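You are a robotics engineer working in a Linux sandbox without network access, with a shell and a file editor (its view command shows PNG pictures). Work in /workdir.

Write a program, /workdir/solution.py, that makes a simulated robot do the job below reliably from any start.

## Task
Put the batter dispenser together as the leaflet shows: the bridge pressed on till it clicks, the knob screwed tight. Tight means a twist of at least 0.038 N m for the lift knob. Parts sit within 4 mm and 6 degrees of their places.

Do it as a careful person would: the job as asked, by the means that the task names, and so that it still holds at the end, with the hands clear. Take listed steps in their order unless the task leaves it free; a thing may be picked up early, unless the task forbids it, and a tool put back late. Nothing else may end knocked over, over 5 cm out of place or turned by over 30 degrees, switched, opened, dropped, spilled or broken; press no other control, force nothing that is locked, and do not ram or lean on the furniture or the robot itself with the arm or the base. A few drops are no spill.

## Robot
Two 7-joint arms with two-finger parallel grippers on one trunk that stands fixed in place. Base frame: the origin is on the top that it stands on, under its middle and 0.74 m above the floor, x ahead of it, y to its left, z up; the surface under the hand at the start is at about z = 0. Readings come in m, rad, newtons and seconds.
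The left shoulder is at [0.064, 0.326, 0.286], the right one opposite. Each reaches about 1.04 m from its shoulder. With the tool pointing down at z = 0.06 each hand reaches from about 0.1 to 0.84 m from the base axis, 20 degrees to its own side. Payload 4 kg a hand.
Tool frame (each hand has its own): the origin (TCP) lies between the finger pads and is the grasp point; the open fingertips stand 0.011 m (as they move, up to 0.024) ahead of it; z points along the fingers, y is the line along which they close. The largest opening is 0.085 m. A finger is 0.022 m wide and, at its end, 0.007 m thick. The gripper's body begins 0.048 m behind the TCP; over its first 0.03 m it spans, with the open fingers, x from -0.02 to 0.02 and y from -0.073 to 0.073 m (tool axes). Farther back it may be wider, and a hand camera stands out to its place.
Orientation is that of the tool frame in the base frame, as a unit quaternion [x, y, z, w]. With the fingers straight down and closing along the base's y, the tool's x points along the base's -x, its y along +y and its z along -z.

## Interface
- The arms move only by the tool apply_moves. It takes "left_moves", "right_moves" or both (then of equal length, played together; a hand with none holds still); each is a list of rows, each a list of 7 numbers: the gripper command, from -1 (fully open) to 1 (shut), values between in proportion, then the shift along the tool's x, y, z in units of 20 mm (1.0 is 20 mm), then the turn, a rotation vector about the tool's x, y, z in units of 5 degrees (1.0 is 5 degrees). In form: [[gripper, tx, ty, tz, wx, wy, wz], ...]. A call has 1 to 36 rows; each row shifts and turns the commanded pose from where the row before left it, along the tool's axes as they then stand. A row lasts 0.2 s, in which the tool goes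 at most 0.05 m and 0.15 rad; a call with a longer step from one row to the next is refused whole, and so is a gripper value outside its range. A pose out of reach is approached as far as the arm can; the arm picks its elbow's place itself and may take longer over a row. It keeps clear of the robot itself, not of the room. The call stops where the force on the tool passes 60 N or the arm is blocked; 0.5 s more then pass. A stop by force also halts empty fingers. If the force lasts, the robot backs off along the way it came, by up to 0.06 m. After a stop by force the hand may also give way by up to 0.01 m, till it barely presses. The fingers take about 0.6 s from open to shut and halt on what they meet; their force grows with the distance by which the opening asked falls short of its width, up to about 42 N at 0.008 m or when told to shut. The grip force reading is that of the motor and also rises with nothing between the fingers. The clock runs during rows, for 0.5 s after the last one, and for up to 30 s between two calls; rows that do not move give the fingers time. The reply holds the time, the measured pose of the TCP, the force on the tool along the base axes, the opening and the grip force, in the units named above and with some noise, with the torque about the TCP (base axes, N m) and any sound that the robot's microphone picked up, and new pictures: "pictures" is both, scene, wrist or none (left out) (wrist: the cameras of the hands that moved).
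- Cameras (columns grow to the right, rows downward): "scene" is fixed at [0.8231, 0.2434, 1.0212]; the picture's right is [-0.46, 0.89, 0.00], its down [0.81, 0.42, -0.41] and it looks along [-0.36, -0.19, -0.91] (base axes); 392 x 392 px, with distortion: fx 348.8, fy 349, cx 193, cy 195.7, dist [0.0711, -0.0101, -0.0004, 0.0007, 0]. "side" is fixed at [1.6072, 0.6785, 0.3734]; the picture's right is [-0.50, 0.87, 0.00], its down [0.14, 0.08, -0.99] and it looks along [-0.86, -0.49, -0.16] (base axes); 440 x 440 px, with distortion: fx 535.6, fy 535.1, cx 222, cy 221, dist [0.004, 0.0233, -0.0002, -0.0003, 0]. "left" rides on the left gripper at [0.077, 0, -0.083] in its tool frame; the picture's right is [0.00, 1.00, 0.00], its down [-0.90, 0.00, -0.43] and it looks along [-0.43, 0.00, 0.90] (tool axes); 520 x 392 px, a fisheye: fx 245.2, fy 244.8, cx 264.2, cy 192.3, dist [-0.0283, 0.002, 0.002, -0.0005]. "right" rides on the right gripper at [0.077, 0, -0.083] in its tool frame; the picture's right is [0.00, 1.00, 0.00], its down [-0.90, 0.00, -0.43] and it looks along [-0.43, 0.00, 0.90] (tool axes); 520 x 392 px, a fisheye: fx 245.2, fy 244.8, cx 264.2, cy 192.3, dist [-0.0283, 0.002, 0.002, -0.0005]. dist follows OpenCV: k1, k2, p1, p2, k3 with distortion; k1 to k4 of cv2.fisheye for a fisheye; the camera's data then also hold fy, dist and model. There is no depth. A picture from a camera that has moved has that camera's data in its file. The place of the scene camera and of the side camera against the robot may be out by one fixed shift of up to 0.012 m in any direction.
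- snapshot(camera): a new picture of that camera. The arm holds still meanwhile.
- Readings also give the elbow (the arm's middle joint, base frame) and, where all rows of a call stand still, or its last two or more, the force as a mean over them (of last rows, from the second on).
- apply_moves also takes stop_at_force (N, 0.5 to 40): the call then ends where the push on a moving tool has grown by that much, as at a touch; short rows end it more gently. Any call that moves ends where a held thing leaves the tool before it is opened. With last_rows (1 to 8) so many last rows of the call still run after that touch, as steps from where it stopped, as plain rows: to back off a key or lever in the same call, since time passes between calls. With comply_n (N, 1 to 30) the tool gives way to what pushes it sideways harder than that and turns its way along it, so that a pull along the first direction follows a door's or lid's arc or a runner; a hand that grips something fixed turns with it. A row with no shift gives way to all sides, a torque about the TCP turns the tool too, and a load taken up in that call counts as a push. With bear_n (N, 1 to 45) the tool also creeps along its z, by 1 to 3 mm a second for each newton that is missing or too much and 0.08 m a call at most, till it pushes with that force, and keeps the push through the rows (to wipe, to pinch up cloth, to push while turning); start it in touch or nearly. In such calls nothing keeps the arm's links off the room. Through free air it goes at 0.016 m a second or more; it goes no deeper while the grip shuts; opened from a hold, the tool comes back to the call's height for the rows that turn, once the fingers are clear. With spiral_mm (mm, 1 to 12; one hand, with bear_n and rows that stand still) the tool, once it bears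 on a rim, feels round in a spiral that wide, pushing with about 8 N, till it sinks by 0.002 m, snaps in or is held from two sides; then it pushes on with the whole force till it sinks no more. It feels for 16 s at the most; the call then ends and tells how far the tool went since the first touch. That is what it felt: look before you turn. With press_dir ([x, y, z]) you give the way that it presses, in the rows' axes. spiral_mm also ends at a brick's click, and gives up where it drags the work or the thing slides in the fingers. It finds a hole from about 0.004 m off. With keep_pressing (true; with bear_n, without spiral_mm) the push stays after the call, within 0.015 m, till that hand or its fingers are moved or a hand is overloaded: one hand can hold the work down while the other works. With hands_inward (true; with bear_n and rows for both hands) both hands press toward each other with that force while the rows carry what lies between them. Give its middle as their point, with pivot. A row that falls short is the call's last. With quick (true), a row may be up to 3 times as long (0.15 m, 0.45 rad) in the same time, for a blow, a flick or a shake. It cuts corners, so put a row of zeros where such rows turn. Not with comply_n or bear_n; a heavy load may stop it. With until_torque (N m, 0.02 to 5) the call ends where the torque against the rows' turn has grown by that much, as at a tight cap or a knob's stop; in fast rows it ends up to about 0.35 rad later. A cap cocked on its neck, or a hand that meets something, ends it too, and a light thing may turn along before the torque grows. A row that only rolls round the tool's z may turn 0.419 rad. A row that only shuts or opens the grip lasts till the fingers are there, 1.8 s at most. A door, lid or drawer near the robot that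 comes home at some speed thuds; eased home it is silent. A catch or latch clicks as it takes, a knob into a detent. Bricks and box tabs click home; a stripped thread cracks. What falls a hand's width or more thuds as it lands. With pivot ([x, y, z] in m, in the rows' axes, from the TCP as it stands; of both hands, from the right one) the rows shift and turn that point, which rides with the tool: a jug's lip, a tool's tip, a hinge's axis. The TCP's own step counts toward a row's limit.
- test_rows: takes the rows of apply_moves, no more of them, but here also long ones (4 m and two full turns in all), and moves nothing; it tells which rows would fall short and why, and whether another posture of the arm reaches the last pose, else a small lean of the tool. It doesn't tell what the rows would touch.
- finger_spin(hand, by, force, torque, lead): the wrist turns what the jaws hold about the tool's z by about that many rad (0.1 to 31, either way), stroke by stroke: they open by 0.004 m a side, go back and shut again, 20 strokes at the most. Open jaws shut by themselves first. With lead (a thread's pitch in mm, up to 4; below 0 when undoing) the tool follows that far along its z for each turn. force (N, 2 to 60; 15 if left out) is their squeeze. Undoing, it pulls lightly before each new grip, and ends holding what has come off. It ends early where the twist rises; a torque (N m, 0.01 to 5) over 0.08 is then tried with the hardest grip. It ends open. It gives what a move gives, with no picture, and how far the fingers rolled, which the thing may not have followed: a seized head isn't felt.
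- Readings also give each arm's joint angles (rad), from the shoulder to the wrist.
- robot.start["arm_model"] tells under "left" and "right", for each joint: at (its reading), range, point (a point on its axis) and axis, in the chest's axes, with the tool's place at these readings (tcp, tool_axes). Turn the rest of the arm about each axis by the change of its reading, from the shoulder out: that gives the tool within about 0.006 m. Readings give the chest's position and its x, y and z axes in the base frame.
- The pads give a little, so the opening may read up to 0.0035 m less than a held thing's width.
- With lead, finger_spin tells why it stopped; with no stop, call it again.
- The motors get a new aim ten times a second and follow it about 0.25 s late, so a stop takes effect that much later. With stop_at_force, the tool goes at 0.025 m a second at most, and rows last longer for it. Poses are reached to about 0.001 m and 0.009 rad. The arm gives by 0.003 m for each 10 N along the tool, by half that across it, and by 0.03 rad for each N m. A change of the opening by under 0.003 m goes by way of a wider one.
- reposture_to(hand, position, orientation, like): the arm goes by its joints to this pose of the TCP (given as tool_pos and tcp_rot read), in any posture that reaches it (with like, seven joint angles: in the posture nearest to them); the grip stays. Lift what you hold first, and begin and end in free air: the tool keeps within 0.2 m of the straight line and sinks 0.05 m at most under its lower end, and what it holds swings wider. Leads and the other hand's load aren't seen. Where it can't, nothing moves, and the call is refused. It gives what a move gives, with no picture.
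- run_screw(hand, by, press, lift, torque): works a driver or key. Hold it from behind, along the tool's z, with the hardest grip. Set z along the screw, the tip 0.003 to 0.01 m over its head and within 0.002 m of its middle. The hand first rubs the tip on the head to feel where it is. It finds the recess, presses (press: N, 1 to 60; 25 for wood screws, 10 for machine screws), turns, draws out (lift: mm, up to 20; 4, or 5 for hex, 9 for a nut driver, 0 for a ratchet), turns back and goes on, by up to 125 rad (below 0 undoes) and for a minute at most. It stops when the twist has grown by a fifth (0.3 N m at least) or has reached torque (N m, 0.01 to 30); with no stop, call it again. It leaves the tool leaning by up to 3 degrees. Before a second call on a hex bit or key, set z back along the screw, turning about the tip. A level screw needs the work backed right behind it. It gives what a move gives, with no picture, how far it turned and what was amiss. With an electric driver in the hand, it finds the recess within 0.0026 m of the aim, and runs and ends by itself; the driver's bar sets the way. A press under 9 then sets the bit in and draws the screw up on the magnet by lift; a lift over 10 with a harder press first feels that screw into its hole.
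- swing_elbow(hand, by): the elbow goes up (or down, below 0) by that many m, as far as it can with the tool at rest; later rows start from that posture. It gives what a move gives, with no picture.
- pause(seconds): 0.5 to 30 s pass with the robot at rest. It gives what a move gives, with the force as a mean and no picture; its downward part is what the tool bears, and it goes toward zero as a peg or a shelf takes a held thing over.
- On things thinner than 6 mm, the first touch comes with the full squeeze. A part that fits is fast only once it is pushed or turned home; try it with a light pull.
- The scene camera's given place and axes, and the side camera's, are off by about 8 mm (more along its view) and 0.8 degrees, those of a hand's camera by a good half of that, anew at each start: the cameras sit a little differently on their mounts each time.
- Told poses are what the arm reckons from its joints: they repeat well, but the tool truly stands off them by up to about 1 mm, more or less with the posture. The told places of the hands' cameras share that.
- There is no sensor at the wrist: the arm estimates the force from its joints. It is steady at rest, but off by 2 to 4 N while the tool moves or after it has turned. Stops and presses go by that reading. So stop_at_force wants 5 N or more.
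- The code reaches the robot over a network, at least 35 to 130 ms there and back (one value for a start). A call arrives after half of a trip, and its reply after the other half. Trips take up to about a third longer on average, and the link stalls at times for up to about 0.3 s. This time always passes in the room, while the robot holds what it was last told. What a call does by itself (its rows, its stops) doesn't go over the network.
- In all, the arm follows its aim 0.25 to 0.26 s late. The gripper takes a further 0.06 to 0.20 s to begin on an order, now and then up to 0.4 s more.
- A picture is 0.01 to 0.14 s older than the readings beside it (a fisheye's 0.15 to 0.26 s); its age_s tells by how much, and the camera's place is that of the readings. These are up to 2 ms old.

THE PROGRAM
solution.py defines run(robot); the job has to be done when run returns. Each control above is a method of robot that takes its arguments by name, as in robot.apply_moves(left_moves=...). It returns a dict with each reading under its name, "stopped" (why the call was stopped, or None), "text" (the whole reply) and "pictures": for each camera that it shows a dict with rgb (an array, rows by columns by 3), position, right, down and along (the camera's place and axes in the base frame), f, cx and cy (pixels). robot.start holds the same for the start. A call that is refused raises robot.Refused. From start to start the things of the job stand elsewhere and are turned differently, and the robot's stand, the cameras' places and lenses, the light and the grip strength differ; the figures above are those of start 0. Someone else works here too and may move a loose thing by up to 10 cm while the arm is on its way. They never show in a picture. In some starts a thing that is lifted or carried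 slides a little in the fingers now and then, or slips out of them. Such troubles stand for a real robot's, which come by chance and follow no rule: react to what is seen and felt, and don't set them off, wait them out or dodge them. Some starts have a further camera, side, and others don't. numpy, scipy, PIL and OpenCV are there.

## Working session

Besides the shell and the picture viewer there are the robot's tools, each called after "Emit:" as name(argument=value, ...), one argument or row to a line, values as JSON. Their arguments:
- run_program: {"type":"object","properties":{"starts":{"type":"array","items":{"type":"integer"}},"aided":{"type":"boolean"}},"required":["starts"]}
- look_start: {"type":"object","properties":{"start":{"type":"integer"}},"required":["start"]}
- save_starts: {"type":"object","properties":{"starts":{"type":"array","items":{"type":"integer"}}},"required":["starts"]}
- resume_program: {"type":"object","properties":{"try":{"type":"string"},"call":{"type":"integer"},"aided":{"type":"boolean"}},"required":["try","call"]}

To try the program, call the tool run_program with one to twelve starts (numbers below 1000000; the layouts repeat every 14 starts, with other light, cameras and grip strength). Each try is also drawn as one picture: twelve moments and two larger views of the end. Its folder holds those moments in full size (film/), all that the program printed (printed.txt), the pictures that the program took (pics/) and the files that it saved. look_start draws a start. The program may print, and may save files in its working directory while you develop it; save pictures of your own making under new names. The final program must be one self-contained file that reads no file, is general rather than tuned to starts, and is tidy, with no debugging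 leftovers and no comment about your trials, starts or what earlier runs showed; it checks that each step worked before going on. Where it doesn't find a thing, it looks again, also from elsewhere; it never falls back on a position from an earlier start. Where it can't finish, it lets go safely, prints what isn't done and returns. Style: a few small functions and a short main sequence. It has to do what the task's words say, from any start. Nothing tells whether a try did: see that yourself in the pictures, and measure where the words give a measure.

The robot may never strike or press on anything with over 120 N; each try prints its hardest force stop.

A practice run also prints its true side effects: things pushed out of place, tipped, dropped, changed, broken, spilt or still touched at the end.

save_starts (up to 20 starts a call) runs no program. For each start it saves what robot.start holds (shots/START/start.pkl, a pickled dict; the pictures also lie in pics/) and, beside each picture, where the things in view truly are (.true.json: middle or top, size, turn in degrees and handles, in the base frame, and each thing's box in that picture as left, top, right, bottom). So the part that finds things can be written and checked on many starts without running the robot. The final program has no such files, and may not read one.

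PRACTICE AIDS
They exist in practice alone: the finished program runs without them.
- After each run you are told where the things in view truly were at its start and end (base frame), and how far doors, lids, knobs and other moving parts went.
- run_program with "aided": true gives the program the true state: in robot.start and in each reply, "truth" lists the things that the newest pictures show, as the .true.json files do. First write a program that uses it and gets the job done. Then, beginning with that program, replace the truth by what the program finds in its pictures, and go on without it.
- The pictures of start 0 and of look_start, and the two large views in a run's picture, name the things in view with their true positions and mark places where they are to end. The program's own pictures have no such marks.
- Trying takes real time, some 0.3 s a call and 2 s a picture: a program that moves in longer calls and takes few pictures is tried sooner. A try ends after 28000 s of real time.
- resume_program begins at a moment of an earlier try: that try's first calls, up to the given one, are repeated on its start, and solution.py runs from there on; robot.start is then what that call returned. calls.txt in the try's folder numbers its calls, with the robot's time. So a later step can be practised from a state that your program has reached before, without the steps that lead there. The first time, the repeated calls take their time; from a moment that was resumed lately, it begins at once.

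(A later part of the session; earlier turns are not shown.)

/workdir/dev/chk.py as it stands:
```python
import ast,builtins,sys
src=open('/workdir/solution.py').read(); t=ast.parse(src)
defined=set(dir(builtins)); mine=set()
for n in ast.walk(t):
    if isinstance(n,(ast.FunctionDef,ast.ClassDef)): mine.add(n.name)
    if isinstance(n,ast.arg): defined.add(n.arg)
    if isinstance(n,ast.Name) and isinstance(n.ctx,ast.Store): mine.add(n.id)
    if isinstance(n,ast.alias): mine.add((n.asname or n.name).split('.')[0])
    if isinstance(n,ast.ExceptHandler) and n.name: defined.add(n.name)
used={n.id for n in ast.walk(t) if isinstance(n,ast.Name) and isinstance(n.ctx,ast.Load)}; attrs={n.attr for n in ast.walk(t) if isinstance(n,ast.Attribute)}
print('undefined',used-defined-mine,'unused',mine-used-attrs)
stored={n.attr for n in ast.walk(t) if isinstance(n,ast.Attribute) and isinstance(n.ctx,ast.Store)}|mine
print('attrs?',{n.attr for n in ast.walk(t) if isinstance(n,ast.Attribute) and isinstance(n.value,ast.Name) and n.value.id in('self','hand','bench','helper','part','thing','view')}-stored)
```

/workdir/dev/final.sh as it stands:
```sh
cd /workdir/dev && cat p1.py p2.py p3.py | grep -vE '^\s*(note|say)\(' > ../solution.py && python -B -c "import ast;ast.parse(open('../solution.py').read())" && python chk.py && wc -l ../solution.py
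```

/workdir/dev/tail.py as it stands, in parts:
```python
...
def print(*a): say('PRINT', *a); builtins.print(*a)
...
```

```bash
cd /workdir; cut -c1-220 runs/052_start146/dev.txt | grep -v "^$" | grep -v "^plan" | tail -60; sh dev/final.sh; cp solution.py dev/final_v3.py
```

```text
== cup from call 94
locate cup #100 v0 0.76 ERR[-1. -1.  1.] lean 91/90
hollow +1 [0.65] [1.1] cup #100 v0 0.00 ERR[-1. -1.  1.] lean 91/90
locate cup #110 v1 0.87 ERR[-2. -1.  1.] lean 89/90
hollow +1 [0.01] [] cup #110 v1 0.00 ERR[-2. -1.  1.] lean 89/90
locate cup #113 v2 0.98 ERR[-1. -1.  1.] lean 89/90
hollow -1 [-0.08] [] cup #113 v2 0.00 ERR[-1. -1.  1.] lean 89/90
gripped cup #118 327s l [ 0.3815 -0.2415  0.0371] F [-1.1  1.8 -1.3] M 0.000 w 0.0496 41.7 true [0.391, -0.238, 0.025] [-0.008, 0.058] 96.0 91
low way cup #120 329s l [ 0.3688 -0.2495  0.094 ] F [-1.1 -1.5 -1.2] M 0.120 w 0.0496 41.8 true [0.379, -0.246, 0.082] [0.049, 0.115] 96.0 91 off [ 169.7   24.6 -151.9]
   #122 339s apply_moves low way cup heard: thud | stopped in row 3 (left hand): the held thing left the tool; the commanded pose is now the measured one
PRINT Trying again: the cup slipped out.
   truth {'name': 'drip cup', 'centre': [0.375, -0.17, 0.015], 'size': [0.05, 0.05, 0.03], 'yaw': 143.0, 'tilt': 0, 'foot_top_z': [0.0, 0.03]}
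   truth {'name': 'drip cup', 'centre': [0.375, -0.17, 0.015], 'size': [0.05, 0.05, 0.03], 'yaw': 144.0, 'tilt': 0, 'foot_top_z': [0.0, 0.03]}
last cup #141 v6 0.00 err(-35.8 -76.0 219.6) tilt 87.3/0
far cup #141 v6 0.84 err(-0.4 -2.7 -0.0) tilt 180.0/0
near cup #141 v6 0.84 err(-0.6 -2.4 -1.4) tilt 178.8/0
hollow -1 [-0.9  -0.95 -0.98 -0.91] [4.43 2.02 2.   3.82] cup #141 v6 0.00 err(-0.4 -2.7 -0.0) tilt 180.0/0
locate cup #147 v7 0.88 err(-0.8 -1.3 -0.0) tilt 0.0/0
locate cup #150 v8 0.82 err(1.1 -0.8 -0.0) tilt 0.0/0
gripped cup #154 401s r [ 0.3708 -0.1677  0.0345] F [-3.8 -0.4  1.5] M 0.340 w 0.0501 41.4 true [0.375, -0.17, 0.015] [0.0, 0.03] 144.0 0
low way cup #156 403s r [ 0.3538 -0.157   0.0892] F [-1.4  0.3  0.4] M 0.140 w 0.0501 42.2 true [0.358, -0.16, 0.07] [0.054, 0.085] 144.0 0 off [  52.8  -79.  -100.1]
in hand cup #175 v10 0.91 err(-0.7 -0.8 -0.0) tilt 0.3/0 d [-1.8 -1.2 -0.2] [-0.   0.3 -0. ]
locate stand #175 v10 0.87 err(-1.4 -0.7 0.0 -0.2d) tilt 0.0/0
   #177 440s apply_moves locate stand stopped in row 24 (right hand): the force on the tool changed by as much as was asked; the commanded pose now lies on the row's line, as far along as the tool got
down cup #177 440s r [0.2476 0.0047 0.0468] F [ 0.9 -0.9  1.7] M 0.010 w 0.0501 41.6 true [0.245, 0.008, 0.027] [0.012, 0.042] -63.0 0 off [-0.   0.4 -0.2]
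seat cup #188 v12 0.78 err(-1.3 -0.5 -1.3) tilt 0.5/0
== hoop from call 188
Traceback (most recent call last):
  File "solution.py", line 1629, in run
    try: resume(SPY[0], *RESUME) if RESUME else _run(SPY[0])
         ~~~~~~^^^^^^^^^^^^^^^^^
  File "solution.py", line 1618, in resume
    for part in ORDER[ORDER.index(PARTS[name]):] if name in PARTS else (): persevere(bench, mount, part)
                                                                           ~~~~~~~~~^^^^^^^^^^^^^^^^^^^^
  File "solution.py", line 1605, in persevere
    if name == STOP: raise SystemError('dev stop')
                     ^^^^^^^^^^^^^^^^^^^^^^^^^^^^^
SystemError: dev stop
{'stand': ([0.231, 0.011, 0.089], [0.0, 0.178], 78.0, 0), 'cup': ([0.245, 0.008, 0.027], [0.012, 0.042], -63.0, 0), 'hoop': ([0.285, 0.221, 0.017], [0.0, 0.034], 54.0, 0), 'hopper': ([0.264, 0.411, 0.069], [0.009, 0.129]
END #188 455s cpu 43 real 161 {'cpu': 43, 'apply_moves ': 35, 'apply_moves  n': 30, 'reposture_to ': 17, 'reposture_to  n': 11, 'apply_moves stop_at_force': 46, 'apply_moves stop_at_force n': 27, 'pause ': 7, 'pause  n':
undefined set() unused {'_', 'run', '__init__'}
attrs? set()
1506 ../solution.py
```

Emit:
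run_program(
  starts=[150,151,152,153,154,155,156,157,158,159,160,161],
)

```text
start 150: the program ran to its end; ended at 1095 s after 447 calls; force stops 0; side effects: none; picture: runs/053_start150/film.png
truly, at the start (base frame, m): dispenser stand middle [0.441, -0.079, 0.089], turned 118.0 degrees; drip cup middle [0.147, 0.038, 0.015], turned 144.0 degrees; hoop bracket middle [0.63, 0.17, 0.017], turned -131.0 degrees; batter hopper middle [0.915, 0.005, 0.069], turned -174.0 degrees; valve rod middle [0.203, -0.141, 0.096], turned -170.0 degrees; valve spring middle [0.161, -0.149, 0.045], turned -170.0 degrees; guide bridge middle [0.36, 0.175, 0.014], turned 15.0 degrees; lift knob middle [0.12, -0.156, 0.04], turned -170.0 degrees; leaflet middle [0.486, -0.318, 0.133], turned 180.0 degrees; parts block middle [0.161, -0.149, 0.023], turned -170.0 degrees
truly, at the end (base frame, m): dispenser stand middle [0.441, -0.079, 0.089], turned 118.0 degrees; drip cup middle [0.454, -0.072, 0.027], turned 60.0 degrees; hoop bracket middle [0.439, -0.081, 0.156], turned 118.0 degrees; batter hopper middle [0.455, -0.073, 0.113], turned 122.0 degrees; valve rod middle [0.455, -0.073, 0.145], turned -115.0 degrees; valve spring middle [0.455, -0.073, 0.153], turned -119.0 degrees; guide bridge middle [0.456, -0.072, 0.177], turned -63.0 degrees; lift knob middle [0.457, -0.072, 0.239], turned -105.0 degrees

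start 151: the program ran to its end; ended at 1037 s after 431 calls; force stops 0; side effects: none; picture: runs/053_start151/film.png
truly, at the start (base frame, m): dispenser stand middle [0.504, 0.098, 0.089], turned -3.0 degrees; drip cup middle [0.373, 0.182, 0.015], turned -67.0 degrees; hoop bracket middle [0.728, 0.054, 0.017], turned 90.0 degrees; batter hopper middle [0.906, -0.095, 0.069], turned -153.0 degrees; valve rod middle [0.298, -0.146, 0.096], turned 172.0 degrees; valve spring middle [0.256, -0.14, 0.045], turned 172.0 degrees; guide bridge middle [0.33, -0.019, 0.014], turned 56.0 degrees; lift knob middle [0.215, -0.135, 0.04], turned 172.0 degrees; leaflet middle [0.442, -0.316, 0.133], turned -176.0 degrees; parts block middle [0.256, -0.14, 0.023], turned 172.0 degrees
truly, at the end (base frame, m): dispenser stand middle [0.504, 0.098, 0.089], turned -3.0 degrees; drip cup middle [0.503, 0.084, 0.027], turned -159.0 degrees; hoop bracket middle [0.504, 0.1, 0.156], turned -3.0 degrees; batter hopper middle [0.504, 0.082, 0.113], turned -94.0 degrees; valve rod middle [0.504, 0.081, 0.145], turned -163.0 degrees; valve spring middle [0.504, 0.08, 0.153], turned -163.0 degrees; guide bridge middle [0.504, 0.081, 0.177], turned -2.0 degrees; lift knob middle [0.504, 0.08, 0.239], turned -145.0 degrees

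start 152: the program ran to its end; ended at 1142 s after 502 calls; force stops 0; side effects: none; picture: runs/053_start152/film.png
truly, at the start (base frame, m): dispenser stand middle [0.22, 0.225, 0.089], turned -93.0 degrees; drip cup middle [0.495, -0.122, 0.015], turned -38.0 degrees; hoop bracket middle [0.69, 0.136, 0.017], turned -147.0 degrees; batter hopper middle [0.733, -0.126, 0.06], turned 7.0 degrees; valve rod middle [0.314, -0.055, 0.096], turned 152.0 degrees; valve spring middle [0.277, -0.035, 0.045], turned 152.0 degrees; guide bridge middle [0.445, 0.051, 0.014], turned -155.0 degrees; lift knob middle [0.24, -0.016, 0.04], turned 152.0 degrees; parts block middle [0.277, -0.035, 0.023], turned 152.0 degrees; leaflet middle [0.51, -0.305, 0.133], turned -179.0 degrees
truly, at the end (base frame, m): dispenser stand middle [0.22, 0.225, 0.089], turned -93.0 degrees; drip cup middle [0.204, 0.227, 0.027], turned 170.0 degrees; hoop bracket middle [0.222, 0.225, 0.156], turned -93.0 degrees; batter hopper middle [0.204, 0.225, 0.113], turned -1.0 degrees; valve rod middle [0.204, 0.226, 0.145], turned 166.0 degrees; valve spring middle [0.203, 0.226, 0.153], turned 158.0 degrees; guide bridge middle [0.203, 0.225, 0.177], turned -93.0 degrees; lift knob middle [0.202, 0.226, 0.239], turned 155.0 degrees
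Trying again: the hopper is not where it was.

start 153: the program ran to its end; ended at 994 s after 410 calls; force stops 0; side effects: none; picture: runs/053_start153/film.png
truly, at the start (base frame, m): dispenser stand middle [0.474, 0.011, 0.089], turned 136.0 degrees; drip cup middle [0.297, 0.132, 0.015], turned -70.0 degrees; hoop bracket middle [0.693, 0.056, 0.017], turned 100.0 degrees; batter hopper middle [0.74, -0.109, 0.06], turned -27.0 degrees; valve rod middle [0.308, -0.03, 0.096], turned -173.0 degrees; valve spring middle [0.266, -0.035, 0.045], turned -173.0 degrees; guide bridge middle [0.552, -0.142, 0.014], turned -5.0 degrees; lift knob middle [0.225, -0.04, 0.04], turned -173.0 degrees; leaflet middle [0.514, -0.319, 0.133], turned 177.0 degrees; parts block middle [0.266, -0.035, 0.023], turned -173.0 degrees
truly, at the end (base frame, m): dispenser stand middle [0.474, 0.011, 0.089], turned 136.0 degrees; drip cup middle [0.484, 0.022, 0.027], turned -128.0 degrees; hoop bracket middle [0.472, 0.009, 0.156], turned 136.0 degrees; batter hopper middle [0.484, 0.022, 0.113], turned 6.0 degrees; valve rod middle [0.484, 0.023, 0.145], turned 177.0 degrees; valve spring middle [0.485, 0.023, 0.153], turned 161.0 degrees; guide bridge middle [0.485, 0.022, 0.177], turned -43.0 degrees; lift knob middle [0.486, 0.024, 0.239], turned 163.0 degrees

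start 154: the program ran to its end; ended at 1064 s after 440 calls; force stops 0; side effects: none; picture: runs/053_start154/film.png
truly, at the start (base frame, m): dispenser stand middle [0.475, 0.078, 0.089], turned -98.0 degrees; drip cup middle [0.422, -0.071, 0.015], turned -139.0 degrees; hoop bracket middle [0.682, 0.133, 0.017], turned -9.0 degrees; batter hopper middle [0.869, -0.015, 0.069], turned -171.0 degrees; valve rod middle [0.223, -0.084, 0.096], turned -175.0 degrees; valve spring middle [0.181, -0.088, 0.045], turned -175.0 degrees; guide bridge middle [0.292, 0.152, 0.014], turned -169.0 degrees; lift knob middle [0.139, -0.091, 0.04], turned -175.0 degrees; parts block middle [0.181, -0.088, 0.023], turned -175.0 degrees; leaflet middle [0.608, -0.313, 0.133], turned -179.0 degrees
truly, at the end (base frame, m): dispenser stand middle [0.475, 0.078, 0.089], turned -98.0 degrees; drip cup middle [0.461, 0.08, 0.027], turned -42.0 degrees; hoop bracket middle [0.478, 0.078, 0.156], turned -98.0 degrees; batter hopper middle [0.46, 0.079, 0.113], turned -118.0 degrees; valve rod middle [0.459, 0.08, 0.145], turned -133.0 degrees; valve spring middle [0.459, 0.08, 0.153], turned -116.0 degrees; guide bridge middle [0.459, 0.079, 0.177], turned 83.0 degrees; lift knob middle [0.458, 0.08, 0.239], turned -116.0 degrees

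start 155: the program ran to its end; ended at 1092 s after 449 calls; force stops 0; side effects: none; picture: runs/053_start155/film.png
truly, at the start (base frame, m): dispenser stand middle [0.263, 0.077, 0.089], turned -84.0 degrees; drip cup middle [0.401, 0.022, 0.015], turned 10.0 degrees; hoop bracket middle [0.222, 0.264, 0.017], turned -72.0 degrees; batter hopper middle [0.255, 0.456, 0.069], turned -105.0 degrees; valve rod middle [0.268, -0.212, 0.096], turned -114.0 degrees; valve spring middle [0.251, -0.25, 0.045], turned -114.0 degrees; guide bridge middle [0.117, 0.02, 0.014], turned -61.0 degrees; lift knob middle [0.234, -0.289, 0.04], turned -114.0 degrees; leaflet middle [0.587, 0.073, 0.133], turned -88.0 degrees; draining pot middle [0.255, 0.456, 0.052], turned -105.0 degrees; parts block middle [0.251, -0.25, 0.023], turned -114.0 degrees
truly, at the end (base frame, m): dispenser stand middle [0.263, 0.077, 0.089], turned -84.0 degrees; drip cup middle [0.248, 0.076, 0.027], turned 46.0 degrees; hoop bracket middle [0.265, 0.077, 0.156], turned -84.0 degrees; batter hopper middle [0.248, 0.075, 0.113], turned 171.0 degrees; valve rod middle [0.247, 0.075, 0.145], turned -104.0 degrees; valve spring middle [0.248, 0.074, 0.153], turned -89.0 degrees; guide bridge middle [0.247, 0.075, 0.177], turned -84.0 degrees; lift knob middle [0.246, 0.075, 0.239], turned -101.0 degrees

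start 156: the program ran to its end; ended at 1097 s after 440 calls; force stops 0; side effects: none; picture: runs/053_start156/film.png
truly, at the start (base frame, m): dispenser stand middle [0.213, 0.133, 0.089], turned -159.0 degrees; drip cup middle [0.396, 0.11, 0.015], turned -114.0 degrees; hoop bracket middle [0.44, -0.066, 0.017], turned -65.0 degrees; batter hopper middle [0.829, -0.074, 0.069], turned -153.0 degrees; valve rod middle [0.174, -0.097, 0.096], turned -170.0 degrees; valve spring middle [0.133, -0.105, 0.045], turned -170.0 degrees; guide bridge middle [0.551, 0.132, 0.014], turned 51.0 degrees; lift knob middle [0.091, -0.112, 0.04], turned -170.0 degrees; leaflet middle [0.597, -0.281, 0.133], turned -177.0 degrees
truly, at the end (base frame, m): dispenser stand middle [0.213, 0.133, 0.089], turned -159.0 degrees; drip cup middle [0.208, 0.146, 0.027], turned -93.0 degrees; hoop bracket middle [0.214, 0.131, 0.156], turned -159.0 degrees; batter hopper middle [0.207, 0.146, 0.113], turned -72.0 degrees; valve rod middle [0.207, 0.147, 0.145], turned -164.0 degrees; valve spring middle [0.206, 0.147, 0.153], turned 177.0 degrees; guide bridge middle [0.207, 0.147, 0.177], turned 21.0 degrees; lift knob middle [0.206, 0.148, 0.239], turned -159.0 degrees

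start 157: the program ran to its end; ended at 1041 s after 425 calls; force stops 0; side effects: none; picture: runs/053_start157/film.png
truly, at the start (base frame, m): dispenser stand middle [0.548, -0.087, 0.089], turned -80.0 degrees; drip cup middle [0.1, 0.101, 0.015], turned -130.0 degrees; hoop bracket middle [0.498, 0.203, 0.017], turned -161.0 degrees; batter hopper middle [0.836, 0.065, 0.069], turned -163.0 degrees; valve rod middle [0.324, -0.094, 0.096], turned -166.0 degrees; valve spring middle [0.283, -0.105, 0.045], turned -166.0 degrees; guide bridge middle [0.375, 0.014, 0.014], turned -114.0 degrees; lift knob middle [0.242, -0.115, 0.04], turned -166.0 degrees; leaflet middle [0.433, -0.321, 0.133], turned 179.0 degrees; parts block middle [0.283, -0.105, 0.023], turned -166.0 degrees
truly, at the end (base frame, m): dispenser stand middle [0.548, -0.087, 0.089], turned -80.0 degrees; drip cup middle [0.533, -0.09, 0.027], turned 106.0 degrees; hoop bracket middle [0.55, -0.086, 0.156], turned -80.0 degrees; batter hopper middle [0.533, -0.09, 0.113], turned 178.0 degrees; valve rod middle [0.533, -0.09, 0.145], turned 167.0 degrees; valve spring middle [0.532, -0.09, 0.153], turned 176.0 degrees; guide bridge middle [0.532, -0.09, 0.177], turned -81.0 degrees; lift knob middle [0.531, -0.09, 0.239], turned 170.0 degrees

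start 158: the program ran to its end; ended at 1046 s after 431 calls; force stops 0; side effects: none; picture: runs/053_start158/film.png
truly, at the start (base frame, m): dispenser stand middle [0.289, 0.02, 0.089], turned -66.0 degrees; drip cup middle [0.141, -0.178, 0.015], turned -8.0 degrees; hoop bracket middle [0.343, 0.283, 0.017], turned 95.0 degrees; batter hopper middle [0.317, 0.512, 0.069], turned -68.0 degrees; valve rod middle [0.356, -0.239, 0.096], turned -60.0 degrees; valve spring middle [0.377, -0.276, 0.045], turned -60.0 degrees; guide bridge middle [0.431, -0.08, 0.014], turned -94.0 degrees; lift knob middle [0.398, -0.312, 0.04], turned -60.0 degrees; leaflet middle [0.61, 0.187, 0.133], turned -94.0 degrees; parts block middle [0.377, -0.276, 0.023], turned -60.0 degrees
truly, at the end (base frame, m): dispenser stand middle [0.289, 0.02, 0.089], turned -66.0 degrees; drip cup middle [0.276, 0.014, 0.027], turned -44.0 degrees; hoop bracket middle [0.291, 0.022, 0.156], turned -66.0 degrees; batter hopper middle [0.277, 0.015, 0.113], turned -164.0 degrees; valve rod middle [0.276, 0.015, 0.145], turned -47.0 degrees; valve spring middle [0.277, 0.015, 0.153], turned -33.0 degrees; guide bridge middle [0.276, 0.015, 0.177], turned -67.0 degrees; lift knob middle [0.274, 0.014, 0.239], turned 1.0 degrees

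start 159: the program ran to its end; ended at 1073 s after 433 calls; force stops 0; side effects: none; picture: runs/053_start159/film.png
truly, at the start (base frame, m): dispenser stand middle [0.225, 0.053, 0.089], turned -124.0 degrees; drip cup middle [0.172, -0.103, 0.015], turned 148.0 degrees; hoop bracket middle [0.271, 0.291, 0.017], turned -75.0 degrees; batter hopper middle [0.379, 0.492, 0.069], turned -63.0 degrees; valve rod middle [0.338, -0.162, 0.096], turned -90.0 degrees; valve spring middle [0.338, -0.204, 0.045], turned -90.0 degrees; guide bridge middle [0.476, -0.263, 0.014], turned -8.0 degrees; lift knob middle [0.337, -0.246, 0.04], turned -90.0 degrees; parts block middle [0.338, -0.204, 0.023], turned -90.0 degrees; leaflet middle [0.521, 0.053, 0.133], turned -90.0 degrees; draining pot middle [0.379, 0.492, 0.052], turned -63.0 degrees
truly, at the end (base frame, m): dispenser stand middle [0.225, 0.053, 0.089], turned -124.0 degrees; drip cup middle [0.214, 0.061, 0.027], turned -51.0 degrees; hoop bracket middle [0.227, 0.051, 0.156], turned -124.0 degrees; batter hopper middle [0.213, 0.06, 0.113], turned -155.0 degrees; valve rod middle [0.212, 0.06, 0.145], turned -108.0 degrees; valve spring middle [0.211, 0.06, 0.153], turned -117.0 degrees; guide bridge middle [0.212, 0.06, 0.177], turned 56.0 degrees; lift knob middle [0.211, 0.061, 0.239], turned -108.0 degrees

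start 160: the program ran to its end; ended at 1114 s after 463 calls; force stops 0; side effects: none; picture: runs/053_start160/film.png
truly, at the start (base frame, m): dispenser stand middle [0.231, 0.011, 0.089], turned 78.0 degrees; drip cup middle [0.391, -0.237, 0.015], turned 91.0 degrees; hoop bracket middle [0.285, 0.221, 0.017], turned 54.0 degrees; batter hopper middle [0.264, 0.411, 0.069], turned -104.0 degrees; valve rod middle [0.289, -0.224, 0.096], turned -103.0 degrees; valve spring middle [0.28, -0.265, 0.045], turned -103.0 degrees; guide bridge middle [0.255, -0.127, 0.014], turned -150.0 degrees; lift knob middle [0.27, -0.306, 0.04], turned -103.0 degrees; leaflet middle [0.501, 0.025, 0.133], turned -90.0 degrees; parts block middle [0.28, -0.265, 0.023], turned -103.0 degrees; draining pot middle [0.264, 0.411, 0.052], turned -104.0 degrees
truly, at the end (base frame, m): dispenser stand middle [0.231, 0.011, 0.089], turned 78.0 degrees; drip cup middle [0.245, 0.009, 0.027], turned 110.0 degrees; hoop bracket middle [0.229, 0.011, 0.156], turned 78.0 degrees; batter hopper middle [0.246, 0.009, 0.113], turned 171.0 degrees; valve rod middle [0.246, 0.009, 0.145], turned -108.0 degrees; valve spring middle [0.247, 0.008, 0.153], turned -89.0 degrees; guide bridge middle [0.247, 0.009, 0.177], turned -101.0 degrees; lift knob middle [0.248, 0.009, 0.239], turned -91.0 degrees
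Trying again: the fingers missed the bridge.

start 161: the program ran to its end; ended at 1076 s after 441 calls; force stops 0; side effects: none; picture: runs/053_start161/film.png
truly, at the start (base frame, m): dispenser stand middle [0.177, 0.027, 0.089], turned 86.0 degrees; drip cup middle [0.354, 0.062, 0.015], turned -29.0 degrees; hoop bracket middle [0.264, 0.251, 0.017], turned 31.0 degrees; batter hopper middle [0.196, 0.507, 0.069], turned -74.0 degrees; valve rod middle [0.316, -0.207, 0.096], turned -57.0 degrees; valve spring middle [0.339, -0.242, 0.045], turned -57.0 degrees; guide bridge middle [0.2, -0.147, 0.014], turned -114.0 degrees; lift knob middle [0.362, -0.277, 0.04], turned -57.0 degrees; leaflet middle [0.568, 0.158, 0.133], turned -91.0 degrees; parts block middle [0.339, -0.242, 0.023], turned -57.0 degrees
truly, at the end (base frame, m): dispenser stand middle [0.177, 0.027, 0.089], turned 86.0 degrees; drip cup middle [0.191, 0.025, 0.027], turned -34.0 degrees; hoop bracket middle [0.174, 0.027, 0.156], turned 86.0 degrees; batter hopper middle [0.19, 0.025, 0.113], turned 160.0 degrees; valve rod middle [0.191, 0.025, 0.145], turned -60.0 degrees; guide bridge middle [0.191, 0.025, 0.177], turned -95.0 degrees; lift knob middle [0.193, 0.025, 0.239], turned -56.0 degrees
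```

```bash
cd /workdir/runs; ls 053_start161 053_start161/film; ls 053_start161/pics | tail -30; tail -32 053_start161/calls.txt | cut -c1-200; for s in 152 160; do echo == $s; cat 053_start$s/printed.txt; done
```

```text
053_start161:
calls.txt
film
film.png
pics
printed.txt
solution.py

053_start161/film:
00_0s.png
01_56s.png
02_82s.png
03_121s.png
04_203s.png
05_257s.png
06_362s.png
07_451s.png
08_626s.png
09_862s.png
10_965s.png
11_1076s.png
335_left.json
335_left.png
349_left.json
349_left.png
352_left.json
352_left.png
367_left.json
367_left.png
371_left.json
371_left.png
377_left.json
377_left.png
380_left.json
380_left.png
394_left.json
394_left.png
397_left.json
397_left.png
408_left.json
408_left.png
412_left.json
412_left.png
423_right.json
423_right.png
434_left.json
434_left.png
488_left.json
488_left.png
491_left.json
491_left.png
409 964.5 s finger_spin
410 969.9 s apply_moves
411 978.9 s finger_spin
412 984.3 s apply_moves
413 993.2 s finger_spin
414 998.5 s apply_moves
415 1012.4 s finger_spin
416 1014.6 s apply_moves
417 1020.0 s apply_moves
418 1031.9 s finger_spin
419 1033.1 s apply_moves
420 1035.1 s apply_moves
421 1036.5 s apply_moves
422 1039.6 s reposture_to
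423 1040.6 s apply_moves
424 1041.6 s apply_moves
425 1042.8 s apply_moves
426 1043.7 s apply_moves
427 1047.1 s reposture_to
428 1050.2 s reposture_to
429 1053.5 s reposture_to
430 1056.7 s reposture_to
431 1057.9 s apply_moves
432 1060.4 s reposture_to
433 1063.2 s reposture_to
434 1064.0 s apply_moves
435 1065.1 s pause
436 1065.2 s snapshot
437 1066.9 s apply_moves
438 1068.0 s pause
439 1068.1 s snapshot
440 1075.6 s reposture_to
== 152
Trying again: the hopper is not where it was.
== 160
Trying again: the fingers missed the bridge.
```

View /workdir/runs/053_start161/film.png

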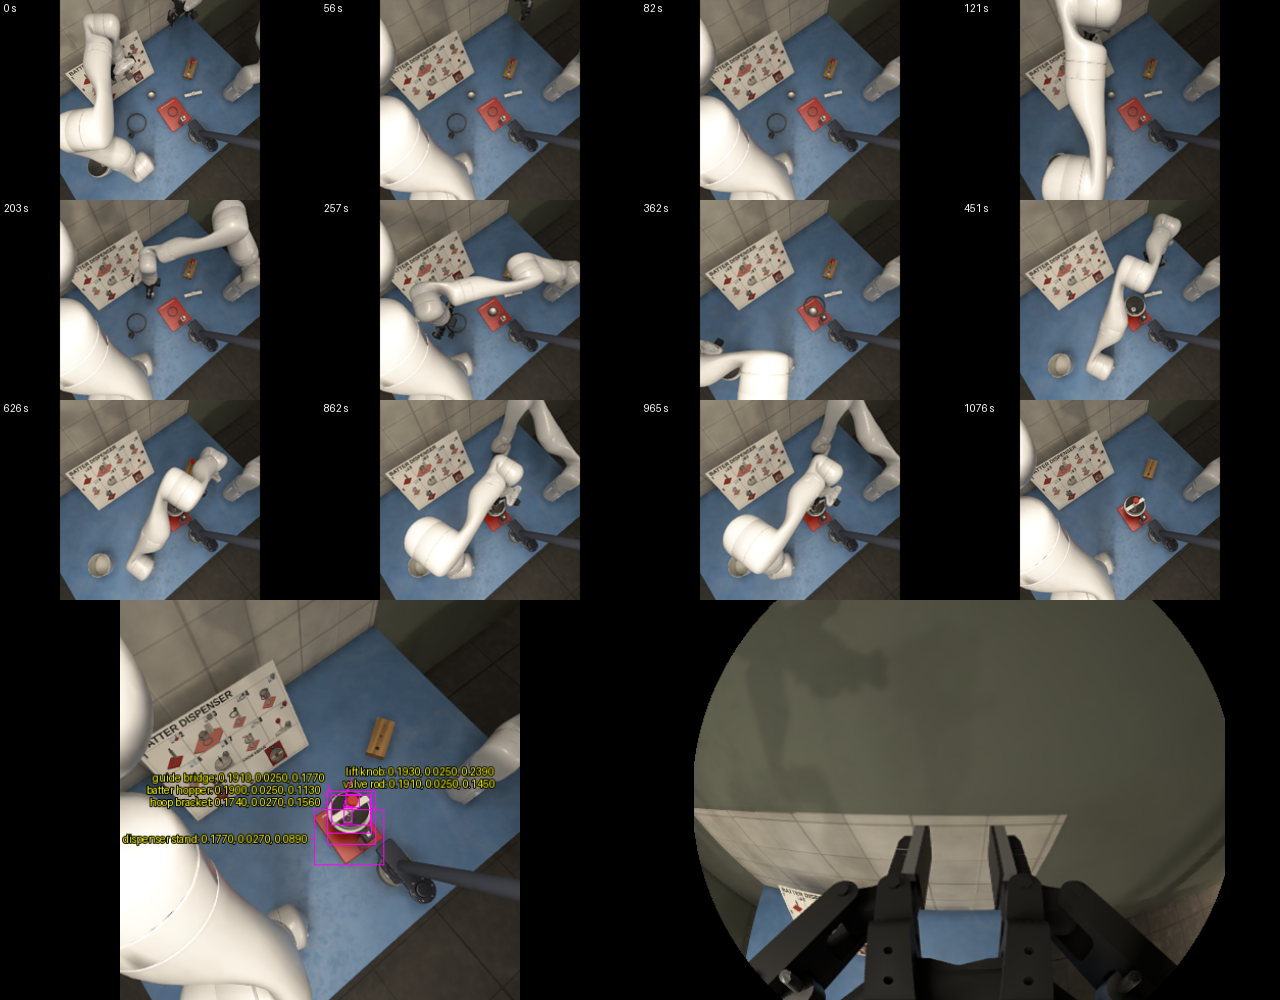

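```bash
cd /workdir/runs; ls 053_start161/pics/*.png | xargs -n1 basename | tr '\n' ' '; echo; ls 053_start152/pics/*.png | xargs -n1 basename | tr '\n' ' '; echo; ls 053_start160/pics/*.png | xargs -n1 basename | tr '\n' ' '; python - <<'E'
import cv2,numpy as np
fs=['053_start161/pics/%s.png'%n for n in ('335_left','349_left','352_left','377_left','380_left','491_left')]
ims=[cv2.imread(f) for f in fs]
ims=[(255*(i/255)**.7).astype(np.uint8) for i in ims]
cv2.imwrite('/tmp/m1.png',np.vstack([np.hstack(ims[:3]),np.hstack(ims[3:])]))
E
```

```text
000_left.png 000_right.png 000_scene.png 000_side.png 004_left.png 008_left.png 012_left.png 016_left.png 022_right.png 026_right.png 030_right.png 034_right.png 042_left.png 046_left.png 050_left.png 054_left.png 063_right.png 067_right.png 071_right.png 074_right.png 086_right.png 089_right.png 104_right.png 107_right.png 118_right.png 121_right.png 128_right.png 132_right.png 149_right.png 152_right.png 164_right.png 167_right.png 176_left.png 179_left.png 201_left.png 204_left.png 217_left.png 220_left.png 226_left.png 229_left.png 243_left.png 246_left.png 258_left.png 261_left.png 267_left.png 270_left.png 285_left.png 288_left.png 322_left.png 325_left.png 332_left.png 335_left.png 349_left.png 352_left.png 367_left.png 371_left.png 377_left.png 380_left.png 394_left.png 397_left.png 408_left.png 412_left.png 423_right.png 434_left.png 488_left.png 491_left.png 
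000_left.png 000_right.png 000_scene.png 000_side.png 004_left.png 008_left.png 012_left.png 016_left.png 022_right.png 026_right.png 030_right.png 034_right.png 040_left.png 044_left.png 048_left.png 052_left.png 060_right.png 064_right.png 067_right.png 071_right.png 083_right.png 086_right.png 100_right.png 104_right.png 115_right.png 118_right.png 125_right.png 128_right.png 146_right.png 149_right.png 161_right.png 164_right.png 171_right.png 174_right.png 182_right.png 186_right.png 189_right.png 192_right.png 198_right.png 201_right.png 204_right.png 207_right.png 214_right.png 217_right.png 235_right.png 238_right.png 250_right.png 253_right.png 260_right.png 263_right.png 277_right.png 280_right.png 291_right.png 295_right.png 301_right.png 304_right.png 318_right.png 321_right.png 349_right.png 352_right.png 359_right.png 362_right.png 378_right.png 381_right.png 396_right.png 399_right.png 406_right.png 409_right.png 420_right.png 423_right.png 435_right.png 438_right.png 483_left.png 494_right.png 547_right.png 550_right.png 
000_left.png 000_right.png 000_scene.png 000_side.png 005_left.png 009_left.png 013_left.png 017_left.png 024_right.png 028_right.png 032_right.png 036_right.png 044_left.png 048_left.png 052_left.png 056_left.png 065_right.png 069_right.png 072_right.png 076_right.png 088_left.png 091_left.png 106_left.png 109_left.png 120_left.png 123_left.png 132_right.png 136_right.png 150_right.png 154_right.png 166_right.png 169_right.png 178_left.png 181_left.png 201_left.png 204_left.png 216_left.png 219_left.png 226_left.png 229_left.png 243_left.png 246_left.png 258_left.png 261_left.png 267_left.png 270_left.png 282_left.png 286_left.png 311_left.png 314_left.png 320_left.png 323_left.png 337_left.png 340_left.png 343_left.png 346_left.png 353_left.png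 356_left.png 371_left.png 374_left.png 390_left.png 393_left.png 400_left.png 403_left.png 416_left.png 420_left.png 431_left.png 434_left.png 445_right.png 456_left.png 510_left.png 513_left.png 
```

View /tmp/m1.png

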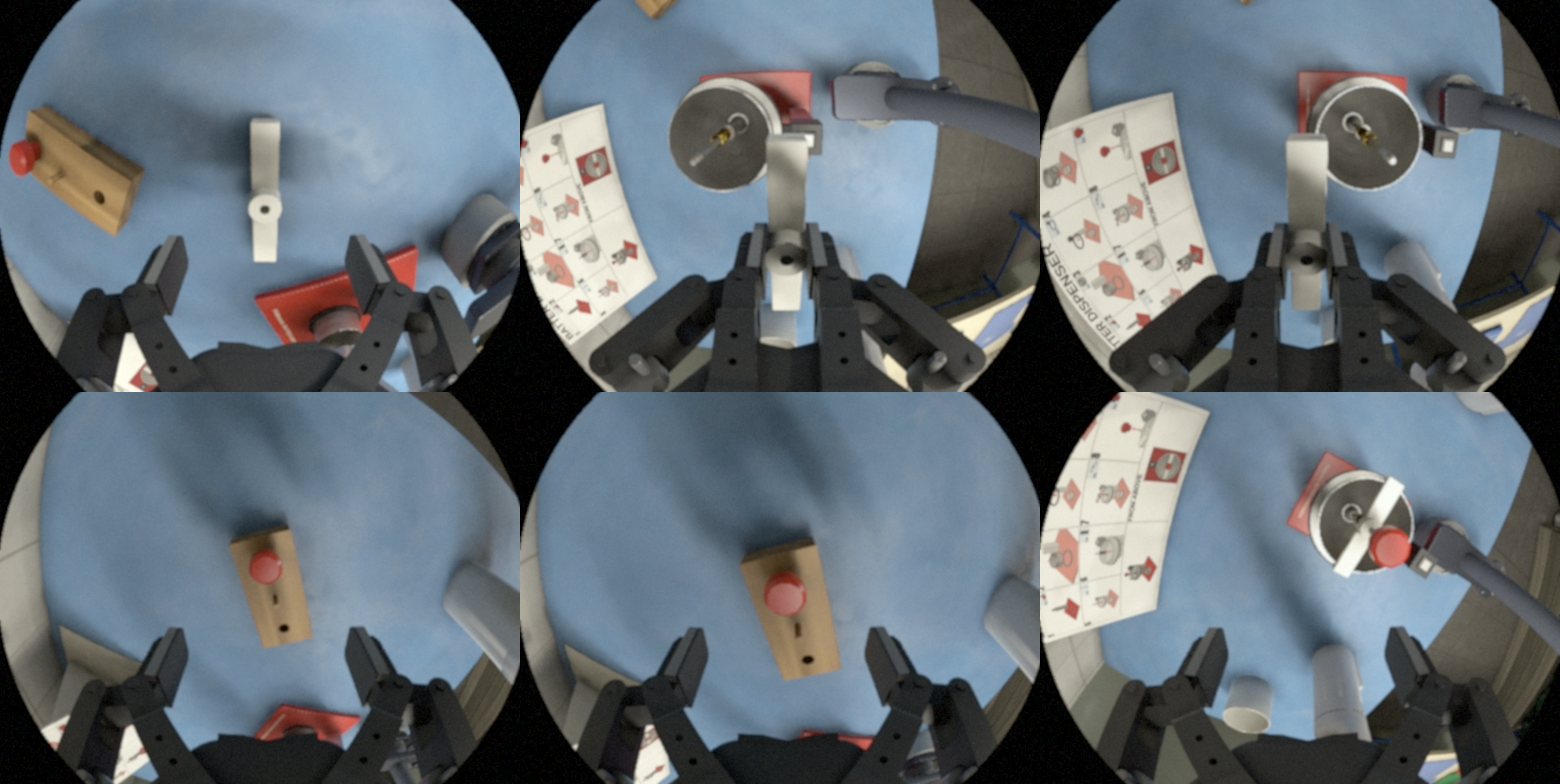

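```bash
cd /workdir/runs; python - <<'E'
import cv2,numpy as np
fs=['053_start152/pics/%s_right.png'%n for n in ('171','174','182','214')]+['053_start160/pics/%s_left.png'%n for n in ('320','323','337','353')]
ims=[cv2.resize(cv2.imread(f),None,fx=.85,fy=.85) for f in fs]
ims=[(255*(i/255)**.7).astype(np.uint8) for i in ims]
cv2.imwrite('/tmp/m1.png',np.vstack([np.hstack(ims[:4]),np.hstack(ims[4:])]))
E
sed -n '150,165p' 053_start152/calls.txt; echo; sed -n '286,312p' 053_start160/calls.txt
```

```text
150 367.1 s apply_moves
151 368.2 s pause
152 368.3 s snapshot
153 370.2 s apply_moves
154 371.3 s pause
155 371.4 s snapshot
156 373.1 s apply_moves
157 374.2 s pause
158 374.3 s snapshot
159 376.2 s apply_moves
160 377.3 s pause
161 377.4 s snapshot
162 392.3 s apply_moves
163 393.9 s reposture_to
164 394.7 s apply_moves
165 395.8 s pause

286 639.2 s apply_moves
287 640.4 s apply_moves
288 641.4 s apply_moves
289 643.3 s apply_moves
290 645.5 s apply_moves
291 647.1 s apply_moves
292 649.2 s reposture_to
293 650.0 s apply_moves
294 651.0 s pause
295 651.1 s snapshot
296 653.1 s apply_moves
297 654.2 s pause
298 654.3 s snapshot
299 656.0 s apply_moves
300 657.1 s pause
301 657.2 s snapshot
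302 659.4 s apply_moves
303 660.5 s pause
304 660.6 s snapshot
305 668.4 s apply_moves
306 669.8 s reposture_to
307 677.6 s apply_moves
308 678.4 s apply_moves
309 679.5 s pause
310 679.5 s snapshot
311 682.3 s apply_moves
312 683.4 s pause
```

View /tmp/m1.png

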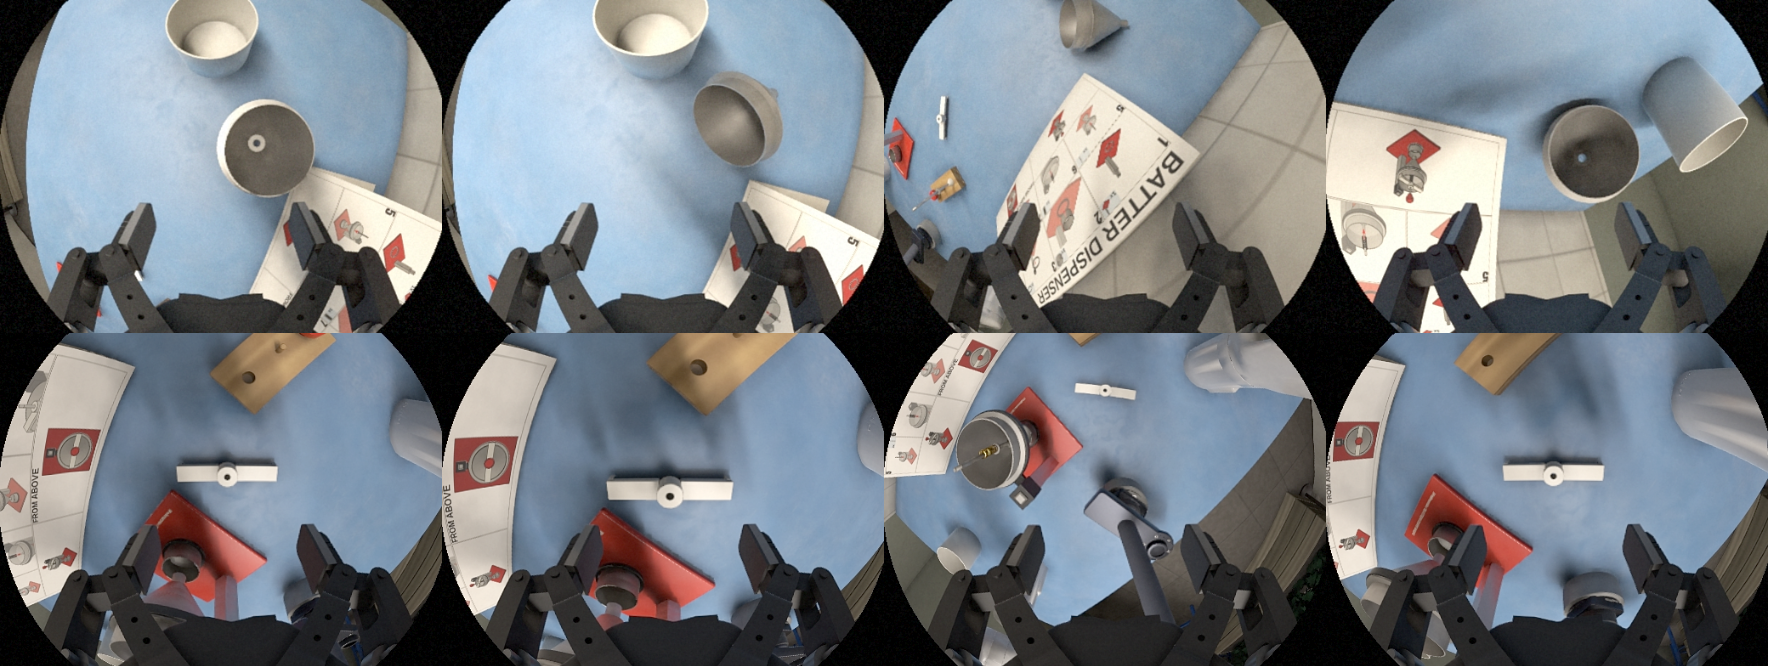

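```bash
cd /workdir; sed -n '278,292p' runs/053_start160/calls.txt; cat > solution.py <<'E'
def run(robot):
    print(robot.start["text"])
E
```

```text
278 629.6 s pause
279 629.6 s snapshot
280 632.6 s apply_moves
281 633.6 s pause
282 633.7 s snapshot
283 634.9 s apply_moves
284 637.7 s apply_moves
285 638.5 s apply_moves
286 639.2 s apply_moves
287 640.4 s apply_moves
288 641.4 s apply_moves
289 643.3 s apply_moves
290 645.5 s apply_moves
291 647.1 s apply_moves
292 649.2 s reposture_to
```

Emit:
resume_program(
  try="053_start160",
  call=288,
)

```text
start 160: the program ran to its end; ended at 641 s after 0 calls; force stops 0; side effects: none; picture: runs/054_start160/film.png
truly, at the start (base frame, m): dispenser stand middle [0.231, 0.011, 0.089], turned 78.0 degrees; drip cup middle [0.391, -0.237, 0.015], turned 91.0 degrees; hoop bracket middle [0.285, 0.221, 0.017], turned 54.0 degrees; batter hopper middle [0.264, 0.411, 0.069], turned -104.0 degrees; valve rod middle [0.289, -0.224, 0.096], turned -103.0 degrees; valve spring middle [0.28, -0.265, 0.045], turned -103.0 degrees; guide bridge middle [0.255, -0.127, 0.014], turned -150.0 degrees; lift knob middle [0.27, -0.306, 0.04], turned -103.0 degrees; leaflet middle [0.501, 0.025, 0.133], turned -90.0 degrees; parts block middle [0.28, -0.265, 0.023], turned -103.0 degrees; draining pot middle [0.264, 0.411, 0.052], turned -104.0 degrees
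truly, at the end (base frame, m): dispenser stand middle [0.231, 0.011, 0.089], turned 78.0 degrees; drip cup middle [0.245, 0.009, 0.027], turned 110.0 degrees; hoop bracket middle [0.229, 0.011, 0.156], turned 78.0 degrees; batter hopper middle [0.246, 0.009, 0.113], turned 171.0 degrees; valve rod middle [0.247, 0.009, 0.145], turned -102.0 degrees; valve spring middle [0.247, 0.008, 0.153], turned -83.0 degrees; guide bridge middle [0.17, -0.153, 0.014], turned -149.0 degrees; lift knob middle [0.27, -0.306, 0.04], turned -103.0 degrees; parts block middle [0.279, -0.266, 0.023], turned -103.0 degrees; leaflet middle [0.501, 0.025, 0.133], turned -90.0 degrees
t: 641.4
left_tool_pos: [0.2536, -0.127, 0.0409]
left_tcp_rot: [0.869, -0.495, -0.003, 0.0]
left_force: [1.0, 0.0, -1.2]
left_mean force: [1.02, -0.42, -1.29]
left_wrist_torque: [-0.02, 0.06, 0.07]
left_grip_width: 0.0201
left_grasp_force: 0.0
left_joint angles: [1.152, 0.77, -0.021, 1.66, 0.016, 0.717, -0.143]
left_elbow: [0.184, 0.0648, 0.5883]
right_tool_pos: [0.4403, -0.2999, 0.8799]
right_tcp_rot: [0.826, 0.0, 0.564, 0.0]
right_force: [-4.9, 0.8, -0.8]
right_mean force: [-4.46, 0.58, -0.55]
right_wrist_torque: [0.0, -0.7, -0.29]
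right_grip_width: 0.0853
right_grasp_force: 0.0
right_joint angles: [0.33, -0.075, 0.019, 0.494, 0.29, 1.541, -0.124]
right_elbow: [0.0319, -0.3451, 0.705]
left joints allow a turn about the tool's z of: [4.014, -3.665]
chest position: [0.0001, 0.0, 0.286]
chest axes: [[1.0, 0.0, 0.0], [0.0, 1.0, 0.0], [0.0, 0.0, 1.0]]
```

Emit:
resume_program(
  try="053_start161",
  call=418,
)

```text
start 161: the program ran to its end; ended at 1031 s after 0 calls; force stops 0; side effects: bd rod is still touched; picture: runs/055_start161/film.png
truly, at the start (base frame, m): dispenser stand middle [0.177, 0.027, 0.089], turned 86.0 degrees; drip cup middle [0.354, 0.062, 0.015], turned -29.0 degrees; hoop bracket middle [0.264, 0.251, 0.017], turned 31.0 degrees; batter hopper middle [0.196, 0.507, 0.069], turned -74.0 degrees; valve rod middle [0.316, -0.207, 0.096], turned -57.0 degrees; valve spring middle [0.339, -0.242, 0.045], turned -57.0 degrees; guide bridge middle [0.2, -0.147, 0.014], turned -114.0 degrees; lift knob middle [0.362, -0.277, 0.04], turned -57.0 degrees; leaflet middle [0.568, 0.158, 0.133], turned -91.0 degrees; parts block middle [0.339, -0.242, 0.023], turned -57.0 degrees
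truly, at the end (base frame, m): dispenser stand middle [0.177, 0.027, 0.089], turned 86.0 degrees; drip cup middle [0.191, 0.025, 0.027], turned -34.0 degrees; hoop bracket middle [0.174, 0.027, 0.156], turned 86.0 degrees; batter hopper middle [0.19, 0.025, 0.113], turned 158.0 degrees; valve rod middle [0.191, 0.025, 0.145], turned -61.0 degrees; valve spring middle [0.191, 0.024, 0.153], turned -54.0 degrees; guide bridge middle [0.192, 0.025, 0.177], turned -96.0 degrees; lift knob middle [0.192, 0.024, 0.239], turned -57.0 degrees; parts block middle [0.338, -0.242, 0.023], turned -57.0 degrees; leaflet middle [0.568, 0.158, 0.133], turned -91.0 degrees
t: 1031.1
left_tool_pos: [0.1915, 0.0254, 0.2624]
left_tcp_rot: [0.84, -0.543, 0.002, 0.003]
left_force: [-1.0, 1.8, -0.1]
left_mean force: [-1.0, 1.59, -0.34]
left_wrist_torque: [-0.24, -0.14, 0.05]
left_grip_width: 0.044
left_grasp_force: 0.0
left_joint angles: [0.668, 0.141, -0.552, 1.883, 0.077, 1.133, -0.101]
left_elbow: [0.108, 0.301, 0.703]
right_tool_pos: [0.1995, 0.0161, 0.2066]
right_tcp_rot: [-0.271, -0.651, -0.271, 0.655]
right_force: [0.5, 1.5, 4.6]
right_mean force: [0.41, 1.56, 4.58]
right_still pressing with: 5
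right_wrist_torque: [-0.12, 0.26, 0.16]
right_grip_width: 0.0056
right_grasp_force: 37.8
right_joint angles: [0.258, 0.993, -0.11, 2.058, 2.044, -1.536, -0.127]
right_elbow: [0.4021, -0.2449, 0.516]
chest position: [-0.0, 0.0002, 0.2859]
chest axes: [[1.0, 0.0, 0.0], [0.0, 1.0, 0.0], [0.0, 0.0, 1.0]]
fingers rolled: 0.035
strokes: 2
stopped: the twist at the wrist rose to the torque asked for
```

```bash
cd /workdir; cp dev/final_v3.py solution.py; cmp solution.py runs/053_start161/solution.py && echo restored
```

```text
restored
```

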